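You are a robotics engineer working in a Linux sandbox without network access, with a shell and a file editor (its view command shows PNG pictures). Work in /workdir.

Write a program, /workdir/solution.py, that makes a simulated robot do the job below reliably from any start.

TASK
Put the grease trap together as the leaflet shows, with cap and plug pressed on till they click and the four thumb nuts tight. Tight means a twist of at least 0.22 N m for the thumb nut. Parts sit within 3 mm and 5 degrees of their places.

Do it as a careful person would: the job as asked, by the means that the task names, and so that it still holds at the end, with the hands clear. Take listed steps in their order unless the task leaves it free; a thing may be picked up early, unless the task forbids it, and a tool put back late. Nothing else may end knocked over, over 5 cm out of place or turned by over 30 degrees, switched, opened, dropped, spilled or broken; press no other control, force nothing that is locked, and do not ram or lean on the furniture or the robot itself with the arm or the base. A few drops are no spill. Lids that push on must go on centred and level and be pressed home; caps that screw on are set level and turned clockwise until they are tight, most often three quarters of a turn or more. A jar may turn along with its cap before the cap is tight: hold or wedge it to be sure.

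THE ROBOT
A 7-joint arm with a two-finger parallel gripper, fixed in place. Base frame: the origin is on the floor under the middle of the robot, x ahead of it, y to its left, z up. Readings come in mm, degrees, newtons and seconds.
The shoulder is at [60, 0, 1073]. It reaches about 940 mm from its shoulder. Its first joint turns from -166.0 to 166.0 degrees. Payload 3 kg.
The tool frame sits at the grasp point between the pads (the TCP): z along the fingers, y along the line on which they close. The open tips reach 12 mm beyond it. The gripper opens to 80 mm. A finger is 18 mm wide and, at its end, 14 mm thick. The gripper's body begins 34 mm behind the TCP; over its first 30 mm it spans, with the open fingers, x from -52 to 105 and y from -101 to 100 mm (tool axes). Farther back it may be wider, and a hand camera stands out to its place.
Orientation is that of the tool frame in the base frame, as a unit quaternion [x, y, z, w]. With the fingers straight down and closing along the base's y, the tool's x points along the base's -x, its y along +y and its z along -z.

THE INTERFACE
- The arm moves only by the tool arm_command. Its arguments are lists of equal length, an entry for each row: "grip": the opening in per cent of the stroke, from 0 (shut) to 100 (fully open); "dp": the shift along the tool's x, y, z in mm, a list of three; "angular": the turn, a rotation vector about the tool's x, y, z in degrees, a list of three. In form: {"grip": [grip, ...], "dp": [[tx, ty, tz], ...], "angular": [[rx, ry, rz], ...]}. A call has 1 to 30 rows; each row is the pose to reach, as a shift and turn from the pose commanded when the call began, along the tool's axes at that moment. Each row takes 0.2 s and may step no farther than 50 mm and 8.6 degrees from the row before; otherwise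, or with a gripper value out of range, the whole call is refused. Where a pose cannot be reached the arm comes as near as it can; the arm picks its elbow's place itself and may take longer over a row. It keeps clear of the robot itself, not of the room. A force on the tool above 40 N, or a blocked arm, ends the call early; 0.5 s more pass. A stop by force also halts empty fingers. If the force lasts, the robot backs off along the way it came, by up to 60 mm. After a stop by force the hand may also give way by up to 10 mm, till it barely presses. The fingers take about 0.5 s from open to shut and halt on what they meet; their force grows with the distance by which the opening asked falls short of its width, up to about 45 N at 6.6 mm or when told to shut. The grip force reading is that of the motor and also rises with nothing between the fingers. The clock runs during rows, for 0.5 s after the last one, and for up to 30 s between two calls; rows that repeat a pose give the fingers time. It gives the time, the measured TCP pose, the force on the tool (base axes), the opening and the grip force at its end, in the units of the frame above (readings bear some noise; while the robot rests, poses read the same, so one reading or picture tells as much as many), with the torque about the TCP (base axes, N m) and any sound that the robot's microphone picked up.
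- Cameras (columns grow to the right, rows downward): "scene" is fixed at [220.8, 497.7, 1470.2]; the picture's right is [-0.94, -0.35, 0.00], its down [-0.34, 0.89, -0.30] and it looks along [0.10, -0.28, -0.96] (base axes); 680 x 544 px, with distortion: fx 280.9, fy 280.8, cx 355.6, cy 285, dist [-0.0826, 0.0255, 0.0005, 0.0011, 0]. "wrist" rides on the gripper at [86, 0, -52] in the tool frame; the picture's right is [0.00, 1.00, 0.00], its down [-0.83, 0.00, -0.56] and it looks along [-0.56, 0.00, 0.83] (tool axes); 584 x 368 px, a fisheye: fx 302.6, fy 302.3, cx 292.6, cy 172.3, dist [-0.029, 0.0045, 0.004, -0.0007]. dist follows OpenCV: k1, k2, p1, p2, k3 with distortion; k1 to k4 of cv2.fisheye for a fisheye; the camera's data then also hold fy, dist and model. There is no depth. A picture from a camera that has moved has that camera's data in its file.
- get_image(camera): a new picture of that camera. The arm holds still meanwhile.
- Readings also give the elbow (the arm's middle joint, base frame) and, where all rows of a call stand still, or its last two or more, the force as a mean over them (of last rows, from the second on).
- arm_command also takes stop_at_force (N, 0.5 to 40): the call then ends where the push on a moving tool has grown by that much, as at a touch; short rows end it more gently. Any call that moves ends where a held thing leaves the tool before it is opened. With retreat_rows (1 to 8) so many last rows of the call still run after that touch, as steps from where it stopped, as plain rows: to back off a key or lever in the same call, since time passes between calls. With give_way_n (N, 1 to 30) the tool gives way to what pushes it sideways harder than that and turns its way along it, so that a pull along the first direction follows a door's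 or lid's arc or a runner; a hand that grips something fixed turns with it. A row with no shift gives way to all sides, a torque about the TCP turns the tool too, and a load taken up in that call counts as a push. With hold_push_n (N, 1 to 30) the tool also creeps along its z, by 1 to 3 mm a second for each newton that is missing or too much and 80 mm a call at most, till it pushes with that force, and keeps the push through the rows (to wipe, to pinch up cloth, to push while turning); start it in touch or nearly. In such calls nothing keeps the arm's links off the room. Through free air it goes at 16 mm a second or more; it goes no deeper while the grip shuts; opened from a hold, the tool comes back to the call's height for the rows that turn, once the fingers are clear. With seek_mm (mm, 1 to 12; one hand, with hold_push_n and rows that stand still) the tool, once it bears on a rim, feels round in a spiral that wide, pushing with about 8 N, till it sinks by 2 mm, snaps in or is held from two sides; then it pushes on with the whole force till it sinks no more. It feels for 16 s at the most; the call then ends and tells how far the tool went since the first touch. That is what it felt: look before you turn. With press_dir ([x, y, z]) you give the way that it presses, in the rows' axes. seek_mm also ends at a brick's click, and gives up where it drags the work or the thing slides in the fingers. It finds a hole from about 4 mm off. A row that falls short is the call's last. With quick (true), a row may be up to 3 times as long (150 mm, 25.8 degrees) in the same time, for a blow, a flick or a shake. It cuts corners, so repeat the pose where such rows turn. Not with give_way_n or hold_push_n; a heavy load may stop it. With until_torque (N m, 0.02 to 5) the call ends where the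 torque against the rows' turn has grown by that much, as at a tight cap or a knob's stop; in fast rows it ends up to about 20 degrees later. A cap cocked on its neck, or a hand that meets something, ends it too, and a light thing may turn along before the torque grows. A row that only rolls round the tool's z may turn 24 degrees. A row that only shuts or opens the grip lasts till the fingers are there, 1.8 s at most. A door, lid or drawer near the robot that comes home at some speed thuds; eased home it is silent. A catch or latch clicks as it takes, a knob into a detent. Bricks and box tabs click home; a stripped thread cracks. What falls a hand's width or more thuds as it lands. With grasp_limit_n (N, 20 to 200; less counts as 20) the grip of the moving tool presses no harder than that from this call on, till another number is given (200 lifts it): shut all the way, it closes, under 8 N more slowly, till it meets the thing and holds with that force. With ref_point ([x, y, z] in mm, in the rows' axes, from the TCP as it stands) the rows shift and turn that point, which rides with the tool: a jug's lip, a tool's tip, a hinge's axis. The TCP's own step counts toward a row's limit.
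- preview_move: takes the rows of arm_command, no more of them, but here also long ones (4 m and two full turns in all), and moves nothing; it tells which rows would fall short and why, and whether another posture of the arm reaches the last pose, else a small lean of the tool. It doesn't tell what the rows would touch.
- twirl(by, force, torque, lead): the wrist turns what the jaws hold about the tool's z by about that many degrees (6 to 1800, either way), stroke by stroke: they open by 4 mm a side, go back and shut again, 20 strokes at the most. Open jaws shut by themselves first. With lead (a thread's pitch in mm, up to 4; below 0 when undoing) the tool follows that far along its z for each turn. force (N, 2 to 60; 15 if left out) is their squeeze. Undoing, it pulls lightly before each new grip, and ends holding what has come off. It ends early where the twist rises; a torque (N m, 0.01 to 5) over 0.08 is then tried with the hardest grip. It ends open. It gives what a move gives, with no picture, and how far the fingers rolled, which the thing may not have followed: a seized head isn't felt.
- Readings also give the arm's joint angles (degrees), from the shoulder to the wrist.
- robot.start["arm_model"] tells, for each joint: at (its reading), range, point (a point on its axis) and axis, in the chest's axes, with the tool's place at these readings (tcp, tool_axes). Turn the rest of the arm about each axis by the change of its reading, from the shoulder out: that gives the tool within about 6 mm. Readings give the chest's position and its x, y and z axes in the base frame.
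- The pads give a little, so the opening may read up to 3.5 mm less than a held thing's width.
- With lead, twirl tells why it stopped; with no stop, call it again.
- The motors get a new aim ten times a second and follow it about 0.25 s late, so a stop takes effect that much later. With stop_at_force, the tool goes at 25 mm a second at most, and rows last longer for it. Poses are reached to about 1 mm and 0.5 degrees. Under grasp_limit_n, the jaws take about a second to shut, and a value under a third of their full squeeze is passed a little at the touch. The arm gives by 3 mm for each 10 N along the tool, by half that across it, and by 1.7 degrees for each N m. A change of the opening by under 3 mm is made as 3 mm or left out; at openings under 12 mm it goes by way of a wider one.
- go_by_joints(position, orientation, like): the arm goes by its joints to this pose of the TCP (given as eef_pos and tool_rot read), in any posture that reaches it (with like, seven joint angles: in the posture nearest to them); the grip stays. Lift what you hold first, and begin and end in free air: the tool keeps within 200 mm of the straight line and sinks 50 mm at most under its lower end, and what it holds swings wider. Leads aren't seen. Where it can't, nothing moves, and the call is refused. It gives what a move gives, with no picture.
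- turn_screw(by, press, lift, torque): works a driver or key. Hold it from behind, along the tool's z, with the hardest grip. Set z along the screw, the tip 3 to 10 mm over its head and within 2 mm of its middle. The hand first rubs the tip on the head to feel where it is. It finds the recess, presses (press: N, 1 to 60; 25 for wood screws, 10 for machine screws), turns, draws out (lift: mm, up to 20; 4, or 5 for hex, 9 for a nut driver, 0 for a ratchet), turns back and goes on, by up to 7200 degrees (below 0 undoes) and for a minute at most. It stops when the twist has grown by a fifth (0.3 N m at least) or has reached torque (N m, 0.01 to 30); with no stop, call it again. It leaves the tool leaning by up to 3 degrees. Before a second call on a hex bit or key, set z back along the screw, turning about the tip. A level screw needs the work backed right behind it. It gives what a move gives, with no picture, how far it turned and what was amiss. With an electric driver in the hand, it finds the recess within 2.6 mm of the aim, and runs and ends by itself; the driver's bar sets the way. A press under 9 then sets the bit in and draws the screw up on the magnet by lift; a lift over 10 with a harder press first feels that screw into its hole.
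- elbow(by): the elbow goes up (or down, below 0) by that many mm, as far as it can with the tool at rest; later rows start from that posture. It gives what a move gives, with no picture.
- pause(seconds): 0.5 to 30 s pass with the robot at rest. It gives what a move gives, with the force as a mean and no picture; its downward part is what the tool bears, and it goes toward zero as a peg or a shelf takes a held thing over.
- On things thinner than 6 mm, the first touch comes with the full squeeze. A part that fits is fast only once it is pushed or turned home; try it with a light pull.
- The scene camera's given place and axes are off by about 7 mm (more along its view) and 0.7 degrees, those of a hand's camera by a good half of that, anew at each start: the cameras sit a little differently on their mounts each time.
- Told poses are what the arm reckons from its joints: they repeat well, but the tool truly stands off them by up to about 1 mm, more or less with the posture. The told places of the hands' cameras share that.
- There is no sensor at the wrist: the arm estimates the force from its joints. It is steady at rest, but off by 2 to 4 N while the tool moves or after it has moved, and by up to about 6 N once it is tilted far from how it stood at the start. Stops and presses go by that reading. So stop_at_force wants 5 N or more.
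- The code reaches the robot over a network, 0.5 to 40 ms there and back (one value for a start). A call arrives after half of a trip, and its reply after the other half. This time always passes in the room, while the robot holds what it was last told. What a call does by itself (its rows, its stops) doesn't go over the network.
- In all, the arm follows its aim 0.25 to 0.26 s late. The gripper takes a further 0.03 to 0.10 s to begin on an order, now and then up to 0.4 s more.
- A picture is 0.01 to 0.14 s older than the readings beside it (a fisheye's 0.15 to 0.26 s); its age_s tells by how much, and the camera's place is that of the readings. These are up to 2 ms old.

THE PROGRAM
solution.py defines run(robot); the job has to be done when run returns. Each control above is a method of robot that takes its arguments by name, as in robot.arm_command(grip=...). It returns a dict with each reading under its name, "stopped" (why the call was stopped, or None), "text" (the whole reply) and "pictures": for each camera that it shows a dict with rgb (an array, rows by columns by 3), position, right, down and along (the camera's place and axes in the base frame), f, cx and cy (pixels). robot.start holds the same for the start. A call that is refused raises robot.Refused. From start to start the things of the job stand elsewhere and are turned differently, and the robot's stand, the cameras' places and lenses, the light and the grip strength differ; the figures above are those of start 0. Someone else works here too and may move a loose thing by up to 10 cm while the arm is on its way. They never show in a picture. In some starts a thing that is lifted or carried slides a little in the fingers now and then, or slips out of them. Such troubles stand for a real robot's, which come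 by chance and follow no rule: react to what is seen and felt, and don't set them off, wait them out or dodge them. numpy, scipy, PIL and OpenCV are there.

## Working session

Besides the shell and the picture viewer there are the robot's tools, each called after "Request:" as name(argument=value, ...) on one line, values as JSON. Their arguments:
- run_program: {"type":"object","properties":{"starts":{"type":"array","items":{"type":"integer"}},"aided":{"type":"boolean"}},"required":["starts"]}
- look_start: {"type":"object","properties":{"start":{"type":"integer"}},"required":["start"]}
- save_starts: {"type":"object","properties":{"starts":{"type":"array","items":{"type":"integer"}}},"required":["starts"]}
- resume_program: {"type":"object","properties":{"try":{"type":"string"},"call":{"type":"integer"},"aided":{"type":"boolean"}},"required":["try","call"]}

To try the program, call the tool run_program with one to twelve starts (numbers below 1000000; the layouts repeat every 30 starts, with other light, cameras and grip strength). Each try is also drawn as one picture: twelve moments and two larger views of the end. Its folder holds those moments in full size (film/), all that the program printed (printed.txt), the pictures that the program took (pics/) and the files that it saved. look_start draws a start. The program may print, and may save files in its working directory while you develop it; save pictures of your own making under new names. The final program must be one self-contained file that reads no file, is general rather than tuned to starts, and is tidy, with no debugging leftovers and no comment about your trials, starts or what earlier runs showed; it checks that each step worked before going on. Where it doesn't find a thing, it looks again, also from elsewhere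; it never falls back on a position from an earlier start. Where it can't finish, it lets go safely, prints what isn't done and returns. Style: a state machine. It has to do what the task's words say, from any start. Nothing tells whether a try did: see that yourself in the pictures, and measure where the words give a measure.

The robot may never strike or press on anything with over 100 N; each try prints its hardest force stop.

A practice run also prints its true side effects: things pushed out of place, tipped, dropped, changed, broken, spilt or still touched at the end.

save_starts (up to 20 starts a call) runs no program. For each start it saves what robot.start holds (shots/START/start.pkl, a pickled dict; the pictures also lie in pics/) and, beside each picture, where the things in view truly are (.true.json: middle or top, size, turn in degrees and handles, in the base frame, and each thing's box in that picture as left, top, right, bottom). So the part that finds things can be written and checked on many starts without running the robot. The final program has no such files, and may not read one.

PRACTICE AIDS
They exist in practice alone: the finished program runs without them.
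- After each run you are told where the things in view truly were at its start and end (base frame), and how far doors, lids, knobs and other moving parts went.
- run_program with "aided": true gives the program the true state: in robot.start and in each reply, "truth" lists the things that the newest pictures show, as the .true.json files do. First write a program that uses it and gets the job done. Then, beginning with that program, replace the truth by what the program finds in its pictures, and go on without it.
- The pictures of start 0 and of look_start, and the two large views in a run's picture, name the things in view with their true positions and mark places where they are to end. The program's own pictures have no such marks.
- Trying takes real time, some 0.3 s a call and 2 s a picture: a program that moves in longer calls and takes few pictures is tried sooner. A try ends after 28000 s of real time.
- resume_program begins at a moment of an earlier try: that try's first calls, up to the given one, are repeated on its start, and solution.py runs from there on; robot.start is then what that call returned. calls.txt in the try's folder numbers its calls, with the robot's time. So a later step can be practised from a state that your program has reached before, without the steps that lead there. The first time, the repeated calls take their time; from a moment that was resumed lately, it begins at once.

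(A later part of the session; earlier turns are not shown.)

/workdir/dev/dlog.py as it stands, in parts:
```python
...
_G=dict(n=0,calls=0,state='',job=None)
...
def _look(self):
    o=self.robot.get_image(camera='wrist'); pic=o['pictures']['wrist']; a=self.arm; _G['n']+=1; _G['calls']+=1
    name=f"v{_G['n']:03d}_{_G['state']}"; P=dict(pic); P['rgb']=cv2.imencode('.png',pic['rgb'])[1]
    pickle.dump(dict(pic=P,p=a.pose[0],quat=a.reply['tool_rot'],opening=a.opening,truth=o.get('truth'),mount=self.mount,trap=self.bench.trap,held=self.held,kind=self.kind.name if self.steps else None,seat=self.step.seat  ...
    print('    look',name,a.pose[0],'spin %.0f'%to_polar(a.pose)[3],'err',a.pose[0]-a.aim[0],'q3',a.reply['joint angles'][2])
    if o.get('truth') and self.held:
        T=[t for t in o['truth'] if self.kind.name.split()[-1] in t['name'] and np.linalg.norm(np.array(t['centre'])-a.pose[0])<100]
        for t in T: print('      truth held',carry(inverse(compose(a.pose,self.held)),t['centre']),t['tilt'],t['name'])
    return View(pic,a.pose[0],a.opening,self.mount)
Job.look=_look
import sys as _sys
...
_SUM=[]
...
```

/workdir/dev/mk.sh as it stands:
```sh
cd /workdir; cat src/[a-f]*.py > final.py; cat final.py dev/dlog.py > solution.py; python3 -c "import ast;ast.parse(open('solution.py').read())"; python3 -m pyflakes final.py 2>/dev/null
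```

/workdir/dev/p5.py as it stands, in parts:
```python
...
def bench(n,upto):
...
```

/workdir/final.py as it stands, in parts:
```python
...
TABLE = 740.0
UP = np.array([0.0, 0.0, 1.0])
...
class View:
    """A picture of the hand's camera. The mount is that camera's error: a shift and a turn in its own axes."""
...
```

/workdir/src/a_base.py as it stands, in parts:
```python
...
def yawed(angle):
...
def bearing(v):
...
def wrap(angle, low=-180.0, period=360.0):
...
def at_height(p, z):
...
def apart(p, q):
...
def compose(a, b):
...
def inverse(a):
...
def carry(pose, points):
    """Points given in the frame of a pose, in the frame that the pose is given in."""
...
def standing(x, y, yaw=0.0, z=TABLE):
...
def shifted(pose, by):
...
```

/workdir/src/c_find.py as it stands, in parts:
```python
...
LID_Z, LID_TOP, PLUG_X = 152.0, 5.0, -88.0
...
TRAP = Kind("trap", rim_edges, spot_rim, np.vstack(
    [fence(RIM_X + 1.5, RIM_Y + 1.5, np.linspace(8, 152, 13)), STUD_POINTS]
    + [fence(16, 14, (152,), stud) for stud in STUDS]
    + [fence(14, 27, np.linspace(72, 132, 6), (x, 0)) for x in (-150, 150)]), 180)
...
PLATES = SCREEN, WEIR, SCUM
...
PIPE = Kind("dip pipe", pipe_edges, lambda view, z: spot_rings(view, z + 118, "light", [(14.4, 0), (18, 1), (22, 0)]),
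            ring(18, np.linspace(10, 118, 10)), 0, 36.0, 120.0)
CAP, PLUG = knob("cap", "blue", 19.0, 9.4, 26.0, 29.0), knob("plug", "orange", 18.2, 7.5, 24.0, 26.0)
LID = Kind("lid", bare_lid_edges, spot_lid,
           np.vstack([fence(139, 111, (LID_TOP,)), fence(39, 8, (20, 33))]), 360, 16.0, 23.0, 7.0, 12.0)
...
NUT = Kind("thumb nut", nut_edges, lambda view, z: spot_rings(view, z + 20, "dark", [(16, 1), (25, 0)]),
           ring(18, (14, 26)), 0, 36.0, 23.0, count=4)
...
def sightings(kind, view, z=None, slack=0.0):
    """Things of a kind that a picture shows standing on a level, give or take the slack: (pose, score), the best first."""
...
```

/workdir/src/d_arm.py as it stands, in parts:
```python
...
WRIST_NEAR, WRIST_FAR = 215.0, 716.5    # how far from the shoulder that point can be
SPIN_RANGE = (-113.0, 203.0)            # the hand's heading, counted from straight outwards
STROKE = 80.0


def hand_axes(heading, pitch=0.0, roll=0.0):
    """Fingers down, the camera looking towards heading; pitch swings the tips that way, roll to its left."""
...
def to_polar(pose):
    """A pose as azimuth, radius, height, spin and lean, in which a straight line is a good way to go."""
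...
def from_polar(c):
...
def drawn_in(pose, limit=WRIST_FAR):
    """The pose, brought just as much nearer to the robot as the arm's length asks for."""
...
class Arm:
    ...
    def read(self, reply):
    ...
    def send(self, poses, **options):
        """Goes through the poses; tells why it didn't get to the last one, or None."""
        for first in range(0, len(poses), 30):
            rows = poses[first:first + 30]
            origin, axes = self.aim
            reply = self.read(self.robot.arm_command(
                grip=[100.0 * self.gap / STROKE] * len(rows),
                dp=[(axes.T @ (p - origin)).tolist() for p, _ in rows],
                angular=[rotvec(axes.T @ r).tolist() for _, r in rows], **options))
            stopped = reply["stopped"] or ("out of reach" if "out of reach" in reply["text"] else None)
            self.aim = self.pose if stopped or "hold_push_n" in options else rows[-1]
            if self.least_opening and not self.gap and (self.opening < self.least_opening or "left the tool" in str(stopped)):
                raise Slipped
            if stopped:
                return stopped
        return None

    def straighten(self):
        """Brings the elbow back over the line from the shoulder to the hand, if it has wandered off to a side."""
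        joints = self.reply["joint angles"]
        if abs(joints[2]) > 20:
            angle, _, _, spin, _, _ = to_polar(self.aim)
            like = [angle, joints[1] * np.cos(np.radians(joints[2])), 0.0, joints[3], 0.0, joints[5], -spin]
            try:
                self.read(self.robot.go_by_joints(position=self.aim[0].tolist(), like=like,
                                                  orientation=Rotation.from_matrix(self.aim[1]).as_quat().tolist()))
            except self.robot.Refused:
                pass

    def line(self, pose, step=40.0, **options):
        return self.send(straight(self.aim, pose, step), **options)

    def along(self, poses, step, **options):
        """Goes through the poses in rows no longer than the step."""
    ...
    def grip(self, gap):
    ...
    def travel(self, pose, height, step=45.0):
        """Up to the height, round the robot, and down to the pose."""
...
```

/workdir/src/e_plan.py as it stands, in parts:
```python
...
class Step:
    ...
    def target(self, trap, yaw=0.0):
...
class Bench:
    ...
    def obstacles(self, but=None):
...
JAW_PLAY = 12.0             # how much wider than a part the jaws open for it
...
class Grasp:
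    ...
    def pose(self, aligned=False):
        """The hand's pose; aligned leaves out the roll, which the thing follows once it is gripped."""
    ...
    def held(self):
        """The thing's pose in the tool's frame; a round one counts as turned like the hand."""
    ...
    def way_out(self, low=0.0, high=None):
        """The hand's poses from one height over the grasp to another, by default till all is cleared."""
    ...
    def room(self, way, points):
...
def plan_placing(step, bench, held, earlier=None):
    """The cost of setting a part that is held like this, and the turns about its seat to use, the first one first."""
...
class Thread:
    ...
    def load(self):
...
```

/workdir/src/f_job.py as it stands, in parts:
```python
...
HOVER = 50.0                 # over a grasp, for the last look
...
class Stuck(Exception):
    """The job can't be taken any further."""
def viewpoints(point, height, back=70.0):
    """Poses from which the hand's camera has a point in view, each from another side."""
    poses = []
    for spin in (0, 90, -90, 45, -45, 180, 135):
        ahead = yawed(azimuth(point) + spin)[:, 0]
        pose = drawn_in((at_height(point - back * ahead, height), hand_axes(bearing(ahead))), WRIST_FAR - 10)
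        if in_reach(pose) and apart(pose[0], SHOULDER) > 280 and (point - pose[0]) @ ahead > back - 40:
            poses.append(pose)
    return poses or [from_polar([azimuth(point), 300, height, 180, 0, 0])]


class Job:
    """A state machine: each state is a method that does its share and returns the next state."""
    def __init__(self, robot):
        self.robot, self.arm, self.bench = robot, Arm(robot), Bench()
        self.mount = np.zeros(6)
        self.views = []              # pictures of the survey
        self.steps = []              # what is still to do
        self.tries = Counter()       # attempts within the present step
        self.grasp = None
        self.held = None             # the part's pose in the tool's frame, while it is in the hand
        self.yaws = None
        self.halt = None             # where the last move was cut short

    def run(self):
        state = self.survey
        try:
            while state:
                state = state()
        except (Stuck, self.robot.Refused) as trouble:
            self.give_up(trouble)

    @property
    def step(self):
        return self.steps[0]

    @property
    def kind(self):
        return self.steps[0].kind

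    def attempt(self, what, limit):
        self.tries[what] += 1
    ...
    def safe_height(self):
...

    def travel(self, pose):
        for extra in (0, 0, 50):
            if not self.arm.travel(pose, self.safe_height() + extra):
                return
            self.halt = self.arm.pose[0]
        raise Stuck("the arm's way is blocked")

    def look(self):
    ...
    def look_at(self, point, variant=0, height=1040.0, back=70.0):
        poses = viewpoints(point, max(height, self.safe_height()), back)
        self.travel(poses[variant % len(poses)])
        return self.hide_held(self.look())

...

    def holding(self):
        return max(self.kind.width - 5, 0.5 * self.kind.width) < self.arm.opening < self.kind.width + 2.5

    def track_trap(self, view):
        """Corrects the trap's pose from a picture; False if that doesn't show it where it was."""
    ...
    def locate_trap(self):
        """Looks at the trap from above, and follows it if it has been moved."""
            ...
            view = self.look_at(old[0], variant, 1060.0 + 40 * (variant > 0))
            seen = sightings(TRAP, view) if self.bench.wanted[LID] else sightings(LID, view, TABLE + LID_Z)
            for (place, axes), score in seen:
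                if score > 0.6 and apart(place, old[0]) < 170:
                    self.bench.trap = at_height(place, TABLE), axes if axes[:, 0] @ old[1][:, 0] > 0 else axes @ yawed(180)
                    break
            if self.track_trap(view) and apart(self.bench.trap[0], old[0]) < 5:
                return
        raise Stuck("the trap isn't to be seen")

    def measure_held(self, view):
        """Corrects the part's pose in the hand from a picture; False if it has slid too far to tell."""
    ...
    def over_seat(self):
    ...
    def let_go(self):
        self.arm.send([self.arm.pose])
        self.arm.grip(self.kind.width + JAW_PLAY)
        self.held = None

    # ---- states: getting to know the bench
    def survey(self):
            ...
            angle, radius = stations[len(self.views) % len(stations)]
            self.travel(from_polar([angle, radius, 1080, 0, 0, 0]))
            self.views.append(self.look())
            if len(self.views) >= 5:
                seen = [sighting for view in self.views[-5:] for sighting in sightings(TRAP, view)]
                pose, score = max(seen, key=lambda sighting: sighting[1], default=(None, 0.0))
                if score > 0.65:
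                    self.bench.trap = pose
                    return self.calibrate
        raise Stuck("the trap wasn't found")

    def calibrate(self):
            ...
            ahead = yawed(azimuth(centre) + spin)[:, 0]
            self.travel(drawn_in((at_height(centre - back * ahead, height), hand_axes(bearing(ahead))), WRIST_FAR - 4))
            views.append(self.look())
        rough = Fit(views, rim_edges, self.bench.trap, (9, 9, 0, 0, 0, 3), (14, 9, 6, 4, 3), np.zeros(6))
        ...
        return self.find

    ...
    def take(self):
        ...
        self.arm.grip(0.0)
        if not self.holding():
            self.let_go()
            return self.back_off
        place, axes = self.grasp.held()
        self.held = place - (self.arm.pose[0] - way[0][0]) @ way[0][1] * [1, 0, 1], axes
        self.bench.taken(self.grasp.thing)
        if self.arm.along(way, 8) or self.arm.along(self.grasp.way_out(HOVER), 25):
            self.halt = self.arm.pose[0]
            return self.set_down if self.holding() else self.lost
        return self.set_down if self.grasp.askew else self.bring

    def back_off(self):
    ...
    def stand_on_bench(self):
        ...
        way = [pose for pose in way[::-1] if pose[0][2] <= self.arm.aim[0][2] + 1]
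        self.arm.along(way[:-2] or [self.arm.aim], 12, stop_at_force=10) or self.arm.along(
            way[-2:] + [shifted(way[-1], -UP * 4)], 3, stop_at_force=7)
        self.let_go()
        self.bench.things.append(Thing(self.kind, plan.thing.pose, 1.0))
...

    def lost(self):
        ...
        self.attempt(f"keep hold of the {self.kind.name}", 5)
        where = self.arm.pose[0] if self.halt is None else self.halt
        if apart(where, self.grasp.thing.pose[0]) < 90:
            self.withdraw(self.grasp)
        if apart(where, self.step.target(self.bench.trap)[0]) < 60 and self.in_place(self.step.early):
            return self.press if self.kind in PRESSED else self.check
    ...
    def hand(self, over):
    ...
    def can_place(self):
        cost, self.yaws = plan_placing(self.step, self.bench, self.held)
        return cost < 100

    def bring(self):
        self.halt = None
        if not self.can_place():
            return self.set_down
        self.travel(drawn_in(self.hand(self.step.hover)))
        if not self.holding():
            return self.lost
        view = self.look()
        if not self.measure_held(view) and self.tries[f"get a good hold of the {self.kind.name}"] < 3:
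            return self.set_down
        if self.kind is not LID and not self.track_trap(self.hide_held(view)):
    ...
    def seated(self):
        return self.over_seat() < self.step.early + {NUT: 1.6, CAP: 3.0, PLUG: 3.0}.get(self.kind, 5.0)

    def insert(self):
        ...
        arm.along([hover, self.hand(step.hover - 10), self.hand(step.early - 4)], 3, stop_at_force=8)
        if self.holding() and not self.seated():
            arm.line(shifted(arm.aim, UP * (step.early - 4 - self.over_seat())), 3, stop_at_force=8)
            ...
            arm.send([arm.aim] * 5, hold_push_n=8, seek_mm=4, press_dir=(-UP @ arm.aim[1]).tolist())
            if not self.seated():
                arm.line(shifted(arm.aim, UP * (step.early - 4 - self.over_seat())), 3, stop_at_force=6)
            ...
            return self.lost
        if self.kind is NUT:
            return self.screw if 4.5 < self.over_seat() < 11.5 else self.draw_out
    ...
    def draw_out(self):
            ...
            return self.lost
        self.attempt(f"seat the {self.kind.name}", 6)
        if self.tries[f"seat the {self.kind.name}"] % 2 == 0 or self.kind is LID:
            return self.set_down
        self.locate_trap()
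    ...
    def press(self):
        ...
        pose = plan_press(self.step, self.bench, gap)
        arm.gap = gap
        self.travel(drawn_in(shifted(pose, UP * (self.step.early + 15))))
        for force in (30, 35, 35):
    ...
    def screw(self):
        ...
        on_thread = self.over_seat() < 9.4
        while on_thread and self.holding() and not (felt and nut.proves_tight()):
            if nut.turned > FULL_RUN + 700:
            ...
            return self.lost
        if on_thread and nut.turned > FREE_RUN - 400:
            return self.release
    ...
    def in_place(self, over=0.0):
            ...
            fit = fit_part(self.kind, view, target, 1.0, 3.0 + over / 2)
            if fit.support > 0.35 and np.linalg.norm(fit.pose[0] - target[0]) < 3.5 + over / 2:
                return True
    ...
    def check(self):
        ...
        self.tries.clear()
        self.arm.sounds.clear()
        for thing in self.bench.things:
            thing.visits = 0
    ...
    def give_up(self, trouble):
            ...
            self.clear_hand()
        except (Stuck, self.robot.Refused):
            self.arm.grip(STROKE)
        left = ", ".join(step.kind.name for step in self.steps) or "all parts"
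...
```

```bash
cd /workdir && python3 - <<'EOF'
import re
p='src/f_job.py'
s=open(p).read()
def rep(a,b,n=1):
    global s
    assert s.count(a)>=1, a
    if n==1: assert s.count(a)==1, (s.count(a),a)
    s=s.replace(a,b)
rep("for spin in (0, 90, -90, 45, -45, 180, 135):","for spin in (0, 90, -60, 45, 135, -30, 180):")
rep('''        self.yaws = None
        self.halt = None             # where the last move was cut short
''','''        self.yaws = None             # the held part's turns about its seat
''')
rep('''            while state:
                state = state()
        except''','''            while state:
                state = self.advance(state)
        except''')
rep('''    @property
    def step(self):''','''    def advance(self, state):
        try:
            return state()
        except Slipped:
            return self.lost

    @property
    def step(self):''')
rep('''    def travel(self, pose):
        for extra in (0, 0, 50):
            if not self.arm.travel(pose, self.safe_height() + extra):
                return
            self.halt = self.arm.pose[0]
        raise Stuck("the arm's way is blocked")
''','''    def travel(self, pose, exactly=True):
        """Goes to a pose, passing over all that stands on the bench."""
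        for extra in (0, 0, 50):
            stopped = self.arm.travel(pose, self.safe_height() + extra)
            if (stopped or not self.held) and self.arm.straighten(self.safe_height() + 55):
                stopped = self.arm.travel(pose, self.safe_height() + extra)
            if not stopped or (stopped == SHORT and not exactly):
                return
        raise Stuck("the arm's way is blocked")
''')
rep("self.travel(poses[variant % len(poses)])","self.travel(poses[variant % len(poses)], exactly=False)")
rep('''    def holding(self):
        return max(self.kind.width - 5, 0.5 * self.kind.width) < self.arm.opening < self.kind.width + 2.5

''','')
rep('''            seen = sightings(TRAP, view) if self.bench.wanted[LID] else sightings(LID, view, TABLE + LID_Z)
            for (place, axes), score in seen:
                if score > 0.6 and apart(place, old[0]) < 170:
                    self.bench.trap = at_height(place, TABLE), axes if axes[:, 0] @ old[1][:, 0] > 0 else axes @ yawed(180)
                    break
            if self.track_trap(view) and apart(self.bench.trap[0], old[0]) < 5:
                return
''','''            kind, z = (TRAP, TABLE) if self.bench.wanted[LID] else (LID, TABLE + LID_Z)
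            for (place, axes), score in sightings(kind, view, z, 0.0 if self.steps else 6.0):
                if score > 0.6 and apart(place, old[0]) < 170:
                    self.bench.trap = standing(*place[:2], wrap(bearing(axes[:, 0]), bearing(old[1][:, 0]) - 90, 180))
                    if not self.steps:
                        return
                    break
            if self.track_trap(view) and apart(self.bench.trap[0], old[0]) < 5:
                return
''')
rep('''        self.arm.send([self.arm.pose])
        self.arm.grip(self.kind.width + JAW_PLAY)
        self.held = None
''','''        self.arm.least_opening, self.held, self.yaws = 0.0, None, None
        self.arm.send([self.arm.pose])
        self.arm.grip(self.kind.width + JAW_PLAY)
''')
rep("self.travel(from_polar([angle, radius, 1080, 0, 0, 0]))","self.travel(from_polar([angle, radius, 1080, 0, 0, 0]), exactly=False)")
rep("for sighting in sightings(TRAP, view)]","for sighting in sightings(TRAP, view, slack=6.0)]")
rep('''                pose, score = max(seen, key=lambda sighting: sighting[1], default=(None, 0.0))
                if score > 0.65:
                    self.bench.trap = pose
''','''                pose, score = max(seen, key=lambda sighting: sighting[1], default=(None, 0.0))
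                if score > 0.65:
                    self.bench.trap = standing(*pose[0][:2], bearing(pose[1][:, 0]))
''')
rep('''            self.travel(drawn_in((at_height(centre - back * ahead, height), hand_axes(bearing(ahead))), WRIST_FAR - 4))
''','''            pose = at_height(centre - back * ahead, height), hand_axes(bearing(ahead))
            self.travel(drawn_in(pose, WRIST_FAR - 4), exactly=False)
''')
rep('''        if not self.holding():
            self.let_go()
            return self.back_off
        place, axes = self.grasp.held()
''','''        if not max(self.kind.width - 5, self.kind.width / 2) < self.arm.opening < self.kind.width + 2.5:
            self.let_go()
            return self.back_off
        self.arm.least_opening = self.kind.width / 2
        place, axes = self.grasp.held()
''')
rep('''        if self.arm.along(way, 8) or self.arm.along(self.grasp.way_out(HOVER), 25):
            self.halt = self.arm.pose[0]
            return self.set_down if self.holding() else self.lost
        return self.set_down if self.grasp.askew else self.bring
''','''        stopped = self.arm.along(way, 8) or self.arm.along(self.grasp.way_out(HOVER), 25)
        return self.set_down if self.grasp.aside or stopped not in (None, SHORT) else self.bring
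''')
rep('''        self.arm.along(way[:-2] or [self.arm.aim], 12, stop_at_force=10) or self.arm.along(
            way[-2:] + [shifted(way[-1], -UP * 4)], 3, stop_at_force=7)
''','''        if not self.arm.along(way[:-2] or [self.arm.aim], 12, stop_at_force=10):
            self.arm.along(way[-2:] + [shifted(way[-1], -UP * 4)], 3, stop_at_force=7)
''')
rep('''        self.let_go()
        self.attempt(f"keep hold of the {self.kind.name}", 5)
        where = self.arm.pose[0] if self.halt is None else self.halt
''','''        where = self.arm.pose[0]
        self.let_go()
        self.attempt(f"keep hold of the {self.kind.name}", 5)
''')
rep('''        cost, self.yaws = plan_placing(self.step, self.bench, self.held)
''','''        cost, self.yaws = plan_placing(self.step, self.bench, self.held, None if self.yaws is None else self.yaws[0])
''')
rep('''        self.halt = None
        if not self.can_place():
            return self.set_down
        self.travel(drawn_in(self.hand(self.step.hover)))
        if not self.holding():
            return self.lost
        view = self.look()
        if not self.measure_held(view) and self.tries[f"get a good hold of the {self.kind.name}"] < 3:
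            return self.set_down
''','''        if not self.can_place():
            return self.set_down
        self.travel(drawn_in(self.hand(self.step.hover)))
        view = self.look()
        may_retake = self.kind not in PLATES and self.tries[f"get a good hold of the {self.kind.name}"] < 3
        if not self.measure_held(view) and may_retake:
            return self.set_down
''')
rep('''        return self.over_seat() < self.step.early + {NUT: 1.6, CAP: 3.0, PLUG: 3.0}.get(self.kind, 5.0)
''','''        """Whether the held part is down; a plate that has slid in the fingers gets there sooner than expected."""
        play = 22.0 if self.kind in PLATES else {NUT: 1.6, CAP: 3.0, PLUG: 3.0}.get(self.kind, 5.0)
        return self.over_seat() < self.step.early + play
''')
rep("if self.holding() and not self.seated():","if not self.seated():",2)
rep('''        if not self.holding():
            return self.lost
        if self.kind is NUT:''','''        if self.kind is NUT:''')
rep('''        if not self.holding():
            return self.lost
        self.attempt(f"seat the {self.kind.name}", 6)
        if self.tries[f"seat the {self.kind.name}"] % 2 == 0 or self.kind is LID:
''','''        self.attempt(f"seat the {self.kind.name}", 6)
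        if self.kind is LID or (self.kind not in PLATES and self.tries[f"seat the {self.kind.name}"] % 2 == 0):
''')
rep('''        arm.gap = gap
        self.travel''','''        arm.gap, arm.sounds = gap, []
        self.travel''')
rep("while on_thread and self.holding() and not (felt","while on_thread and not (felt")
rep('''        if not self.holding():
            return self.lost
        if on_thread and''','''        if on_thread and''')
rep("if fit.support > 0.35 and np.linalg.norm","if fit.support > 0.4 and np.linalg.norm")
rep('''        self.arm.sounds.clear()
''','')
rep("except (Stuck, self.robot.Refused):\n            self.arm.grip(STROKE)","except (Stuck, Slipped, self.robot.Refused):\n            self.arm.grip(STROKE)")
open(p,'w').write(s)

p='src/d_arm.py'
s=open(p).read()
rep('STROKE = 80.0\n','STROKE = 80.0\nSHORT = "out of reach"                  # what a reply says of a row that fell short\n')
rep('''("out of reach" if "out of reach" in reply["text"] else None)''','''(SHORT if SHORT in reply["text"] else None)''')
a=s.index("    def straighten"); b=s.index("    def line(")
s=s[:a]+'''    def straighten(self, height):
        """Brings an elbow that has wandered off to a side back over the arm's line, at a height; tells if it did."""
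        joints = self.reply["joint angles"]
        if abs(joints[2]) < 20:
            return False
        self.line(drawn_in(shifted(self.aim, UP * max(height - self.aim[0][2], 0.0))))
        angle, _, _, spin, _, _ = to_polar(self.aim)
        like = [angle, joints[1] * np.cos(np.radians(joints[2])), 0.0, joints[3], 0.0, joints[5], -spin]
        try:
            self.read(self.robot.go_by_joints(position=self.aim[0].tolist(), like=like,
                                              orientation=Rotation.from_matrix(self.aim[1]).as_quat().tolist()))
        except self.robot.Refused:
            self.aim = self.pose
        return True

'''+s[b:]
open(p,'w').write(s)
EOF
grep -n "holding\|halt" src/*.py; grep "fit in_place" runs/017_start66/printed.txt runs/018_start*/printed.txt | cut -d: -f2- | cut -c1-90
```

```text
      fit in_place [0.1 0.2 1.1 0.  0.  0.1] sup 0.50 shown 1.00
      fit in_place [ 0.2 -0.3  1.2  0.   0.   0. ] sup 0.67 shown 1.00
      fit in_place [ 0.3  0.1  0.9  0.   0.  -0.2] sup 0.65 shown 1.00
      fit in_place [ 0.5  0.4 -1.4  0.   0.  -0.2] sup 0.90 shown 1.00
      fit in_place [-1.  -0.4  0.2  0.   0.   0. ] sup 0.86 shown 1.00
      fit in_place [-0.1  0.3  0.4  0.   0.   0. ] sup 0.97 shown 1.00
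      fit in_place [ 0.   0.7  0.5  0.   0.  -0. ] sup 0.92 shown 0.82
      fit in_place [ 0.1 -0.   0.8  0.   0.   0. ] sup 0.94 shown 1.00
      fit in_place [ 0.  -0.4 -0.7  0.   0.   0. ] sup 0.63 shown 1.00
      fit in_place [ 0.3 -0.1  0.2  0.   0.   0. ] sup 0.62 shown 1.00
      fit in_place [ 0.2 -0.4 -1.3  0.   0.   0. ] sup 0.77 shown 1.00
      fit in_place [ 0.6  0.1 -0.5  0.   0.   0. ] sup 0.68 shown 1.00
      fit in_place [ 0.8 -0.4 -0.2  0.   0.   0.1] sup 0.84 shown 1.00
      fit in_place [ 0.5 -0.5 -0.7  0.   0.   1.1] sup 0.57 shown 1.00
      fit in_place [ 0.6 -0.2 -0.5  0.   0.   0. ] sup 0.77 shown 1.00
      fit in_place [-0.2 -0.5 -0.3  0.   0.  -2.6] sup 0.66 shown 1.00
      fit in_place [ 0.1  0.   0.8  0.   0.  -0. ] sup 0.45 shown 1.00
      fit in_place [ 0.   0.2  1.2  0.   0.  -0.1] sup 0.46 shown 1.00
      fit in_place [ 0.   0.3  1.   0.   0.  -0.1] sup 0.47 shown 1.00
      fit in_place [ 0.7  0.1 -1.   0.   0.   0. ] sup 0.79 shown 1.00
      fit in_place [-0.1 -0.   0.5  0.   0.   0. ] sup 0.86 shown 1.00
      fit in_place [-0.2  0.3  0.9  0.   0.   0. ] sup 1.00 shown 1.00
      fit in_place [-0.2 -0.1  0.8  0.   0.  -0.1] sup 0.89 shown 0.78
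      fit in_place [ 0.1 -0.2  0.3  0.   0.  -0.1] sup 0.46 shown 1.00
      fit in_place [0.1 0.2 0.7 0.  0.  0.3] sup 0.44 shown 1.00
      fit in_place [ 0.1  0.3  1.8  0.   0.  -0.1] sup 0.56 shown 1.00
      fit in_place [-0.2  0.6 -0.5  0.   0.   0.3] sup 0.86 shown 1.00
      fit in_place [ 0.5  0.  -0.9  0.   0.   0. ] sup 0.18 shown 1.00
      fit in_place [ 0.1 -0.9 -8.   0.   0.   0. ] sup 0.18 shown 1.00
      fit in_place [ 0.4 -3.9  2.8  0.   0.   0. ] sup 0.36 shown 1.00
      fit in_place [ 3.6 -0.8 -2.6  0.   0.   0. ] sup 0.59 shown 1.00
      fit in_place [ 1.4 -3.4 -3.   0.   0.   0. ] sup 0.53 shown 1.00
      fit in_place [ 1.3 -3.6  5.2  0.   0.   0. ] sup 0.52 shown 1.00
      fit in_place [ 0.3 -1.2  0.   0.   0.  -0. ] sup 0.46 shown 1.00
      fit in_place [-0.  -0.4 -0.8  0.   0.   0.2] sup 0.46 shown 1.00
```

```bash
cd /workdir && sed -i 's/if fit.support > 0.4 and np.linalg.norm/if fit.support > 0.35 and np.linalg.norm/' src/f_job.py && python3 - <<'EOF'
p='dev/dlog.py'
s=open(p).read()
a=s.index("_SUM=[]")
s=s[:a]+'''_SUM=[]
_SKIP=True
def _run(self):
    state=self.survey; t0=time.time()
    while state:
        try:
            _G['state']=n=state.__name__; a=self.arm
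            extra=''
            if n=='approach': g=self.grasp; extra=f"at {g.thing.pose[0]} pitch {g.pitch} roll {g.roll} off {g.offset:.0f} slant {g.slant} swerve {g.swerve} aside {g.aside} spin {to_polar(g.pose())[3]:.0f} room {g.room(g.way_out(),self.bench.obstacles(g.thing)):.0f}"
            if n in ('bring','set_down'): extra=f"held {self.held[0]} open {a.opening} F {np.array(a.reply['ft_force'])}"
            if n in ('release','screw','draw_out'): extra=f"over {self.over_seat():.1f} F {np.array(a.reply['ft_force'])} xy {carry(inverse(self.step.target(self.bench.trap)),compose(a.pose,self.held)[0])[:2]}"
            if n=='check': extra=f'sounds {a.sounds}'
            if n=='lost': _G['lost']=6; extra=f'at {a.pose[0]} local {carry(inverse(self.bench.trap),a.pose[0])}'
            if n in ('set_down','lost','draw_out','back_off','search'): _SUM.append(n+':'+self.kind.name)
            print(f"[{a.reply['time_s']:.0f}s c{_G['calls']} {time.time()-t0:.0f}r] {n} {self.kind.name if self.steps else ''} {extra}")
            state=self.advance(state)
        except (Stuck,self.robot.Refused) as trouble:
            self.give_up(trouble); state=None; _SUM.append('STUCK:'+str(trouble))
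            if _SKIP and len(self.steps)>1 and self.kind is not LID and sum('STUCK' in x for x in _SUM)<4:
                for _ in range(2 if self.kind is PIPE else 1): self.bench.wanted[self.steps.pop(0).kind]-=1
                self.tries.clear(); self.held=self.yaws=None; self.arm.least_opening=0; state=self.find
    print('\\n'*30+'SUMMARY',round(time.time()-t0),'r',self.arm.reply['time_s'],'s',_SUM,'left',len(self.steps))
Job.run=_run
'''
s=s.replace("""    return View(pic,a.pose[0],a.opening,self.mount)
Job.look""","""    if o.get('truth') and _G.get('lost',0)>0 and self.steps:
        _G['lost']-=1
        for t in o['truth']:
            if self.kind.name.split()[-1] in t['name']: print('      truth lost',{k:v for k,v in t.items() if 'box' not in k},'local',carry(inverse(self.bench.trap),t['centre']))
    return View(pic,a.pose[0],a.opening,self.mount)
Job.look""")
open(p,'w').write(s)
EOF
sh dev/mk.sh; python3 - <<'EOF'
import pickle
d=pickle.load(open('/workdir/runs/018_start58/v036_check.pkl','rb'))
for t in d['truth']: print(t)
EOF
```

```text
{'name': 'grease trap', 'centre': [360.0, 624.0, 828.0], 'size': [328.0, 222.0, 176.0], 'yaw': -44.0, 'tilt': 0, 'foot_top_z': [740.0, 916.0]}
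{'name': 'screen plate', 'centre': [326.0, 656.0, 818.0], 'size': [154.0, 4.0, 139.0], 'yaw': -134.0, 'tilt': 0, 'foot_top_z': [748.0, 887.0]}
{'name': 'weir plate', 'centre': [364.0, 620.0, 818.0], 'size': [154.0, 4.0, 139.0], 'yaw': 46.0, 'tilt': 0, 'foot_top_z': [748.0, 887.0]}
{'name': 'scum plate', 'centre': [402.0, 585.0, 818.0], 'size': [154.0, 4.0, 139.0], 'yaw': -134.0, 'tilt': 0, 'foot_top_z': [748.0, 887.0]}
{'name': 'strainer basket', 'centre': [293.0, 689.0, 845.0], 'size': [73.0, 148.0, 78.0], 'yaw': 136.0, 'tilt': 0, 'foot_top_z': [806.0, 884.0]}
{'name': 'dip pipe', 'centre': [432.0, 552.0, 808.0], 'size': [36.0, 36.0, 118.0], 'yaw': -19.0, 'tilt': 3, 'foot_top_z': [748.0, 868.0]}
{'name': 'trap lid', 'centre': [55.0, 843.0, 756.0], 'size': [274.0, 220.0, 33.0], 'yaw': 2.0, 'tilt': 0, 'foot_top_z': [740.0, 773.0]}
{'name': 'nylon washer', 'centre': [511.0, 184.0, 744.0], 'size': [26.0, 25.0, 9.0], 'yaw': 160.0, 'tilt': 0, 'foot_top_z': [740.0, 749.0]}
{'name': 'nylon washer', 'centre': [448.0, 301.0, 744.0], 'size': [26.0, 25.0, 9.0], 'yaw': 178.0, 'tilt': 0, 'foot_top_z': [740.0, 749.0]}
{'name': 'nylon washer', 'centre': [284.0, 472.0, 744.0], 'size': [26.0, 25.0, 9.0], 'yaw': 102.0, 'tilt': 0, 'foot_top_z': [740.0, 749.0]}
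{'name': 'nylon washer', 'centre': [463.0, 233.0, 744.0], 'size': [26.0, 25.0, 9.0], 'yaw': -134.0, 'tilt': 0, 'foot_top_z': [740.0, 749.0]}
{'name': 'pipe cap', 'centre': [560.0, 239.0, 753.0], 'size': [40.0, 40.0, 26.0], 'yaw': 131.0, 'tilt': 0, 'foot_top_z': [740.0, 766.0]}
{'name': 'sampling plug', 'centre': [245.0, 401.0, 752.0], 'size': [38.0, 38.0, 24.0], 'yaw': -30.0, 'tilt': 0, 'foot_top_z': [740.0, 764.0]}
{'name': 'thumb nut', 'centre': [96.0, 563.0, 753.0], 'size': [36.0, 36.0, 26.0], 'yaw': 18.0, 'tilt': 0, 'foot_top_z': [740.0, 766.0]}
{'name': 'thumb nut', 'centre': [210.0, 529.0, 753.0], 'size': [36.0, 36.0, 26.0], 'yaw': -162.0, 'tilt': 0, 'foot_top_z': [740.0, 766.0]}
{'name': 'thumb nut', 'centre': [172.0, 581.0, 753.0], 'size': [36.0, 36.0, 26.0], 'yaw': -29.0, 'tilt': 0, 'foot_top_z': [740.0, 766.0]}
```

Request:
run_program(starts=[90,91,92,93,94,100,105,110,112,115,117,118], aided=true)

```text
start 90: the program ran to its end; ended at 1522 s after 637 calls; force stops 0; side effects: none; picture: runs/020_start90/film.png
truly, at the start (base frame, mm): grease trap middle [511.0, 556.0, 828.0], turned -133.0 degrees; screen plate middle [717.0, 416.0, 817.0], turned -22.0 degrees; weir plate middle [689.0, 345.0, 817.0], turned -22.0 degrees; scum plate middle [703.0, 381.0, 817.0], turned -22.0 degrees; strainer basket middle [568.0, 256.0, 779.0], turned -161.0 degrees; dip pipe middle [394.0, 214.0, 799.0], turned -39.0 degrees; trap lid middle [154.0, 715.0, 756.0], turned -143.0 degrees; nylon washer middle [272.0, 575.0, 744.0], turned 125.0 degrees; nylon washer middle [354.0, 346.0, 744.0], turned 147.0 degrees; nylon washer middle [183.0, 435.0, 744.0], turned 64.0 degrees; nylon washer middle [513.0, 96.0, 744.0], turned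 -177.0 degrees; pipe cap middle [445.0, 327.0, 753.0], turned 159.0 degrees; sampling plug middle [701.0, 203.0, 752.0], turned 93.0 degrees; thumb nut middle [112.0, 477.0, 753.0], turned 78.0 degrees; thumb nut middle [261.0, 456.0, 753.0], turned 142.0 degrees; thumb nut middle [338.0, 432.0, 753.0], turned -30.0 degrees
truly, at the end (base frame, mm): grease trap middle [511.0, 556.0, 828.0], turned -133.0 degrees; trap lid middle [511.0, 557.0, 908.0], turned -133.0 degrees; nylon washer middle [637.0, 548.0, 901.0], turned 59.0 degrees; nylon washer middle [495.0, 681.0, 901.0], turned 155.0 degrees; nylon washer middle [385.0, 565.0, 901.0], turned 50.0 degrees; nylon washer middle [497.0, 285.0, 744.0], turned -19.0 degrees; sampling plug middle [571.0, 621.0, 903.0], turned 122.0 degrees; thumb nut middle [385.0, 565.0, 919.0], turned -153.0 degrees; thumb nut middle [495.0, 681.0, 919.0], turned 162.0 degrees; thumb nut middle [528.0, 431.0, 919.0], turned 158.0 degrees; thumb nut middle [637.0, 547.0, 919.0], turned 76.0 degrees; plate stand middle [703.0, 380.0, 758.0], turned -21.0 degrees
 t 1442.7 F [ 0.4 -0.1  0.7] open 48.4 d [-0.6  0.4 -0.2] da 0.2
      load -0.18 turned 840 step 15 t 1448.7 F [-2.4  0.   1.6] open 34.8 d [-0.3 -0.1  0. ] da -0.3
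      load -0.08 turned 840 step 22 t 1453.0 F [ 0.9  1.4 -0.4] open 47.6 d [0.1 0.1 0.1] da 0.1
      load -0.12 turned 1120 step 15 t 1458.5 F [-0.6 -1.   1.3] open 34.4 d [-0.2  0.2  0.1] da -0.1
      load 0.11 turned 1120 step 22 t 1462.9 F [2.2 0.1 0.2] open 48.4 d [ 0.5  0.7 -0.1] da 0.3
      load 0.04 turned 1400 step 15 t 1468.3 F [-1.5 -2.2  2. ] open 34.4 d [-0.6  0.6 -0. ] da -0.3
      load 0.01 turned 1400 step 22 t 1472.7 F [0.7 0.4 0.2] open 48.4 d [ 0.4  0.2 -0. ] da 0.2
      load -0.11 turned 1680 step 15 t 1478.7 F [-1.  -2.5  1.7] open 34.8 d [-0.6  0.3  0. ] da 0.0
      load 0.05 turned 1680 step 22 t 1482.9 F [0.4 0.  1.3] open 47.6 d [ 0.4  0.7 -0.6] da -0.1
      load 0.03 turned 1750 step 15 t 1486.0 F [ 0.4 -4.4  0.9] open 34.4 d [ 0.3 -0.3 -0.3] da -0.3
      load -0.00 turned 1890 step 5 t 1492.7 F [-3.  -2.5  3.5] open 34.4 d [-0.8 -0.1 -0.5] da 0.0
      load 0.12 turned 1960 step 5 t 1496.3 F [-3.3 -2.8  1.7] open 34.4 d [-0.5  0.4 -0.5] da 0.1
      load 0.04 turned 1960 step 22 t 1501.1 F [0.5 0.4 1. ] open 48.0 d [ 0.   0.9 -0.2] da 0.3
      load 0.20 turned 2100 step 5 t 1508.8 F [-0.9 -3.6  1. ] open 34.4 d [-0.3 -1.  -0.7] da -0.3
      >> 1512.3 [529.1 431.  928.3] [ 2.2 -1.4  2.2] open 34.0 ['stopped in row 15: the torque grew by the amount asked; the commanded pose is now the measured one']
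      load -0.14 turned 2166 step 5 t 1512.3 F [ 2.2 -1.4  2.2] open 34.0 d [ 1.1  0.4 -0.9] da 0.0
      load 0.61 turned 2169 step 3 t 1513.2 F [6.1 2.1 1.1] open 34.0 d [ 1.   0.4 -0.9] da 1.4
      load 1.21 turned 2172 step 3 t 1514.2 F [ 5.  -1.1  0.2] open 34.4 d [ 0.4  0.3 -0.6] da 2.2
      load 1.14 turned 2175 step 3 t 1515.1 F [ 5.1 -0.1  1.2] open 34.4 d [-0.2  0.2 -0.6] da 2.2
[1515s c632 2758r] release thumb nut over -0.6 F [ 5.1 -0.1  1.2] xy [-0.3  0.8]
[1518s c635 2763r] check thumb nut sounds ['snap', 'thud']
    look v108_check [ 504.2  411.4 1010.5] spin 0 err [-0.7  0.6  0.5] q3 10.7
      fit track_trap [-0.2  0.1  0.   0.   0.  -0.2] sup 0.83 shown 0.75
      fit in_place [0.3 0.9 0.4 0.  0.  0.4] sup 0.73 shown 1.00
[1520s c637 2766r] finish  
The grease trap is together.






























SUMMARY 2766 r 1521.5 s ['back_off:thumb nut', 'back_off:thumb nut', 'back_off:thumb nut', 'back_off:thumb nut', 'search:thumb nut'] left 0

start 91: the program ran to its end; ended at 1410 s after 655 calls; force stops 0; side effects: none; picture: runs/020_start91/film.png
truly, at the start (base frame, mm): grease trap middle [354.0, 636.0, 828.0], turned -45.0 degrees; screen plate middle [718.0, 501.0, 817.0], turned -73.0 degrees; weir plate middle [645.0, 479.0, 817.0], turned -73.0 degrees; scum plate middle [681.0, 490.0, 817.0], turned -73.0 degrees; strainer basket middle [501.0, 409.0, 779.0], turned 32.0 degrees; dip pipe middle [566.0, 279.0, 799.0], turned 105.0 degrees; trap lid middle [80.0, 815.0, 756.0], turned -133.0 degrees; nylon washer middle [269.0, 430.0, 744.0], turned -48.0 degrees; nylon washer middle [260.0, 499.0, 744.0], turned 144.0 degrees; nylon washer middle [472.0, 195.0, 744.0], turned 153.0 degrees; nylon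 washer middle [515.0, 751.0, 744.0], turned -41.0 degrees; pipe cap middle [422.0, 332.0, 753.0], turned 152.0 degrees; sampling plug middle [331.0, 340.0, 752.0], turned 136.0 degrees; thumb nut middle [91.0, 597.0, 753.0], turned -105.0 degrees; thumb nut middle [194.0, 575.0, 753.0], turned 105.0 degrees; thumb nut middle [157.0, 522.0, 753.0], turned 157.0 degrees
truly, at the end (base frame, mm): grease trap middle [354.0, 636.0, 828.0], turned -45.0 degrees; trap lid middle [354.0, 637.0, 908.0], turned -45.0 degrees; nylon washer middle [480.0, 650.0, 901.0], turned -54.0 degrees; nylon washer middle [367.0, 762.0, 901.0], turned 123.0 degrees; nylon washer middle [229.0, 624.0, 901.0], turned -158.0 degrees; nylon washer middle [515.0, 751.0, 744.0], turned -41.0 degrees; sampling plug middle [292.0, 699.0, 903.0], turned 156.0 degrees; thumb nut middle [367.0, 762.0, 919.0], turned -97.0 degrees; thumb nut middle [341.0, 511.0, 919.0], turned -55.0 degrees; thumb nut middle [480.0, 649.0, 919.0], turned -70.0 degrees; thumb nut middle [228.0, 624.0, 919.0], turned 44.0 degrees
 1.1 -0.   0.8] da -0.2
      load 0.14 turned 840 step 15 t 1336.8 F [-6.3 -5.5  0. ] open 34.8 d [-2.2 -0.1  0.7] da -0.4
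      load 0.10 turned 840 step 22 t 1341.5 F [-2.  -0.2 -0.7] open 47.6 d [0.1 0.3 1.5] da -0.0
      load -0.06 turned 1120 step 15 t 1347.4 F [-5.6 -3.6  0.8] open 34.8 d [-2.  -0.1  1.3] da -0.3
      load -0.01 turned 1120 step 22 t 1352.1 F [ 0.2 -1.1 -2.2] open 47.6 d [0.1 0.6 1.4] da 0.2
      load 0.17 turned 1400 step 15 t 1357.5 F [-5.7 -4.6  0.4] open 34.0 d [-1.8 -0.   1.3] da -0.3
      load -0.02 turned 1400 step 22 t 1362.2 F [-0.1 -0.4 -0.5] open 48.0 d [0.3 0.2 0.8] da -0.2
      load 0.19 turned 1680 step 15 t 1367.6 F [-6.4 -4.4  0.2] open 34.8 d [-1.9  0.2  0.7] da -0.3
      load -0.15 turned 1680 step 22 t 1372.3 F [-0.8 -0.6 -1.6] open 47.6 d [0.3 0.7 1.1] da -0.2
      load -0.12 turned 1750 step 15 t 1375.3 F [ 1.9 -5.3 -1.5] open 34.8 d [ 1.5 -1.1  1.3] da -0.5
      load -0.02 turned 1890 step 5 t 1382.8 F [-5.8 -8.   0.5] open 34.8 d [-1.8 -2.1  1.2] da -0.2
      load 0.08 turned 1960 step 5 t 1386.3 F [-5.5 -5.3 -0.6] open 34.8 d [-1.8 -0.2  1. ] da -0.3
      load 0.01 turned 1960 step 22 t 1391.0 F [ 0.4 -0.7 -3.1] open 47.6 d [0.2 0.5 1.4] da 0.1
      load 0.07 turned 2100 step 5 t 1398.8 F [ -4.  -11.6   0.4] open 34.0 d [-0.  -2.4  0.9] da -0.3
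      >> 1401.9 [341.3 510.4 928.9] [-0.5 -1.  -0.5] open 34.4 ['stopped in row 13: the torque grew by the amount asked; the commanded pose is now the measured one']
      load -0.31 turned 2157 step 5 t 1401.9 F [-0.5 -1.  -0.5] open 34.4 d [-0.9 -1.5  0.7] da 0.0
      load 0.65 turned 2160 step 3 t 1402.8 F [-0.6 -6.2  2.9] open 34.4 d [-0.8 -1.5  0.7] da 1.6
      load 0.81 turned 2163 step 3 t 1403.7 F [ 0.4 -5.1  1.5] open 34.4 d [-0.5 -0.9  0.5] da 1.8
      load 0.86 turned 2166 step 3 t 1404.6 F [ 1.2 -1.5  1. ] open 34.4 d [ 0.2 -0.2  0.7] da 2.0
[1405s c649 2490r] release thumb nut over 0.7 F [ 1.2 -1.5  1. ] xy [-0.1  1.6]
[1407s c652 2494r] check thumb nut sounds ['snap']
    look v123_check [ 326.1  484.2 1009.9] spin 0 err [-0.8 -0.  -0.1] q3 1.7
      fit track_trap [-0.3  0.9  0.   0.   0.   0.1] sup 0.89 shown 0.70
      fit in_place [ 1.  -0.3  0.   0.   0.   1.1] sup 0.75 shown 1.00
[1409s c654 2497r] finish  
The grease trap is together.






























SUMMARY 2498 r 1410.3 s ['back_off:lid', 'search:washer', 'search:washer', 'search:washer', 'search:washer', 'STUCK:3 attempts to search for the washer have failed'] left 0

start 92: the program ran to its end; ended at 1470 s after 635 calls; force stops 0; side effects: none; picture: runs/020_start92/film.png
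truly, at the start (base frame, mm): grease trap middle [424.0, 636.0, 828.0], turned -45.0 degrees; screen plate middle [721.0, 481.0, 817.0], turned -68.0 degrees; weir plate middle [651.0, 452.0, 817.0], turned -68.0 degrees; scum plate middle [686.0, 467.0, 817.0], turned -68.0 degrees; strainer basket middle [570.0, 350.0, 779.0], turned 53.0 degrees; dip pipe middle [383.0, 376.0, 799.0], turned -51.0 degrees; trap lid middle [184.0, 848.0, 756.0], turned -137.0 degrees; nylon washer middle [237.0, 528.0, 744.0], turned 179.0 degrees; nylon washer middle [298.0, 555.0, 744.0], turned 51.0 degrees; nylon washer middle [156.0, 630.0, 744.0], turned -117.0 degrees; nylon washer middle [389.0, 462.0, 744.0], turned 145.0 degrees; pipe cap middle [450.0, 311.0, 753.0], turned 109.0 degrees; sampling plug middle [643.0, 217.0, 752.0], turned 142.0 degrees; thumb nut middle [217.0, 593.0, 753.0], turned -46.0 degrees; thumb nut middle [64.0, 664.0, 753.0], turned 107.0 degrees; thumb nut middle [307.0, 466.0, 753.0], turned -31.0 degrees
truly, at the end (base frame, mm): grease trap middle [425.0, 637.0, 828.0], turned -45.0 degrees; trap lid middle [425.0, 638.0, 908.0], turned -46.0 degrees; nylon washer middle [551.0, 649.0, 901.0], turned 156.0 degrees; nylon washer middle [299.0, 626.0, 901.0], turned 81.0 degrees; nylon washer middle [438.0, 764.0, 901.0], turned 16.0 degrees; nylon washer middle [412.0, 512.0, 901.0], turned 153.0 degrees; sampling plug middle [364.0, 701.0, 903.0], turned -167.0 degrees; thumb nut middle [439.0, 763.0, 919.0], turned -63.0 degrees; thumb nut middle [411.0, 511.0, 919.0], turned 80.0 degrees; thumb nut middle [299.0, 625.0, 919.0], turned 112.0 degrees; thumb nut middle [551.0, 649.0, 919.0], turned -35.0 degrees; plate stand middle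 [686.0, 467.0, 758.0], turned -68.0 degrees
] open 48.3 d [-0.   0.1  0.1] da 0.2
      load -0.05 turned 1120 step 15 t 1389.3 F [-3.5 -5.5  9.1] open 34.3 d [-1.7  0.1  0.5] da -0.3
      load 0.06 turned 1120 step 22 t 1394.0 F [ 0.5 -1.2  3.5] open 48.3 d [ 0.3  0.7 -0.3] da 0.1
      load 0.00 turned 1400 step 15 t 1399.9 F [-2.7 -7.   5.3] open 35.0 d [-1.8  0.4 -0. ] da -0.4
      load 0.16 turned 1400 step 22 t 1404.6 F [1.  0.9 2. ] open 47.9 d [ 0.3  0.7 -0.6] da 0.2
      load 0.05 turned 1680 step 15 t 1410.6 F [-2.2 -3.3  4. ] open 34.0 d [-2.3  0.4 -0.4] da -0.2
      load -0.08 turned 1680 step 22 t 1415.3 F [ 2.8 -1.8  2.2] open 47.9 d [ 0.4  0.9 -0.3] da 0.4
      load 0.08 turned 1750 step 15 t 1418.9 F [ 3.9 -7.2  2.9] open 34.7 d [ 1.3 -1.4 -0. ] da -0.6
      load 0.02 turned 1890 step 5 t 1425.2 F [ -5.6 -11.    5.7] open 34.7 d [-2.4 -1.7 -0.1] da -0.2
      load -0.10 turned 1960 step 5 t 1428.8 F [-3.6 -4.9  3.6] open 34.7 d [-2.   0.4  0. ] da -0.2
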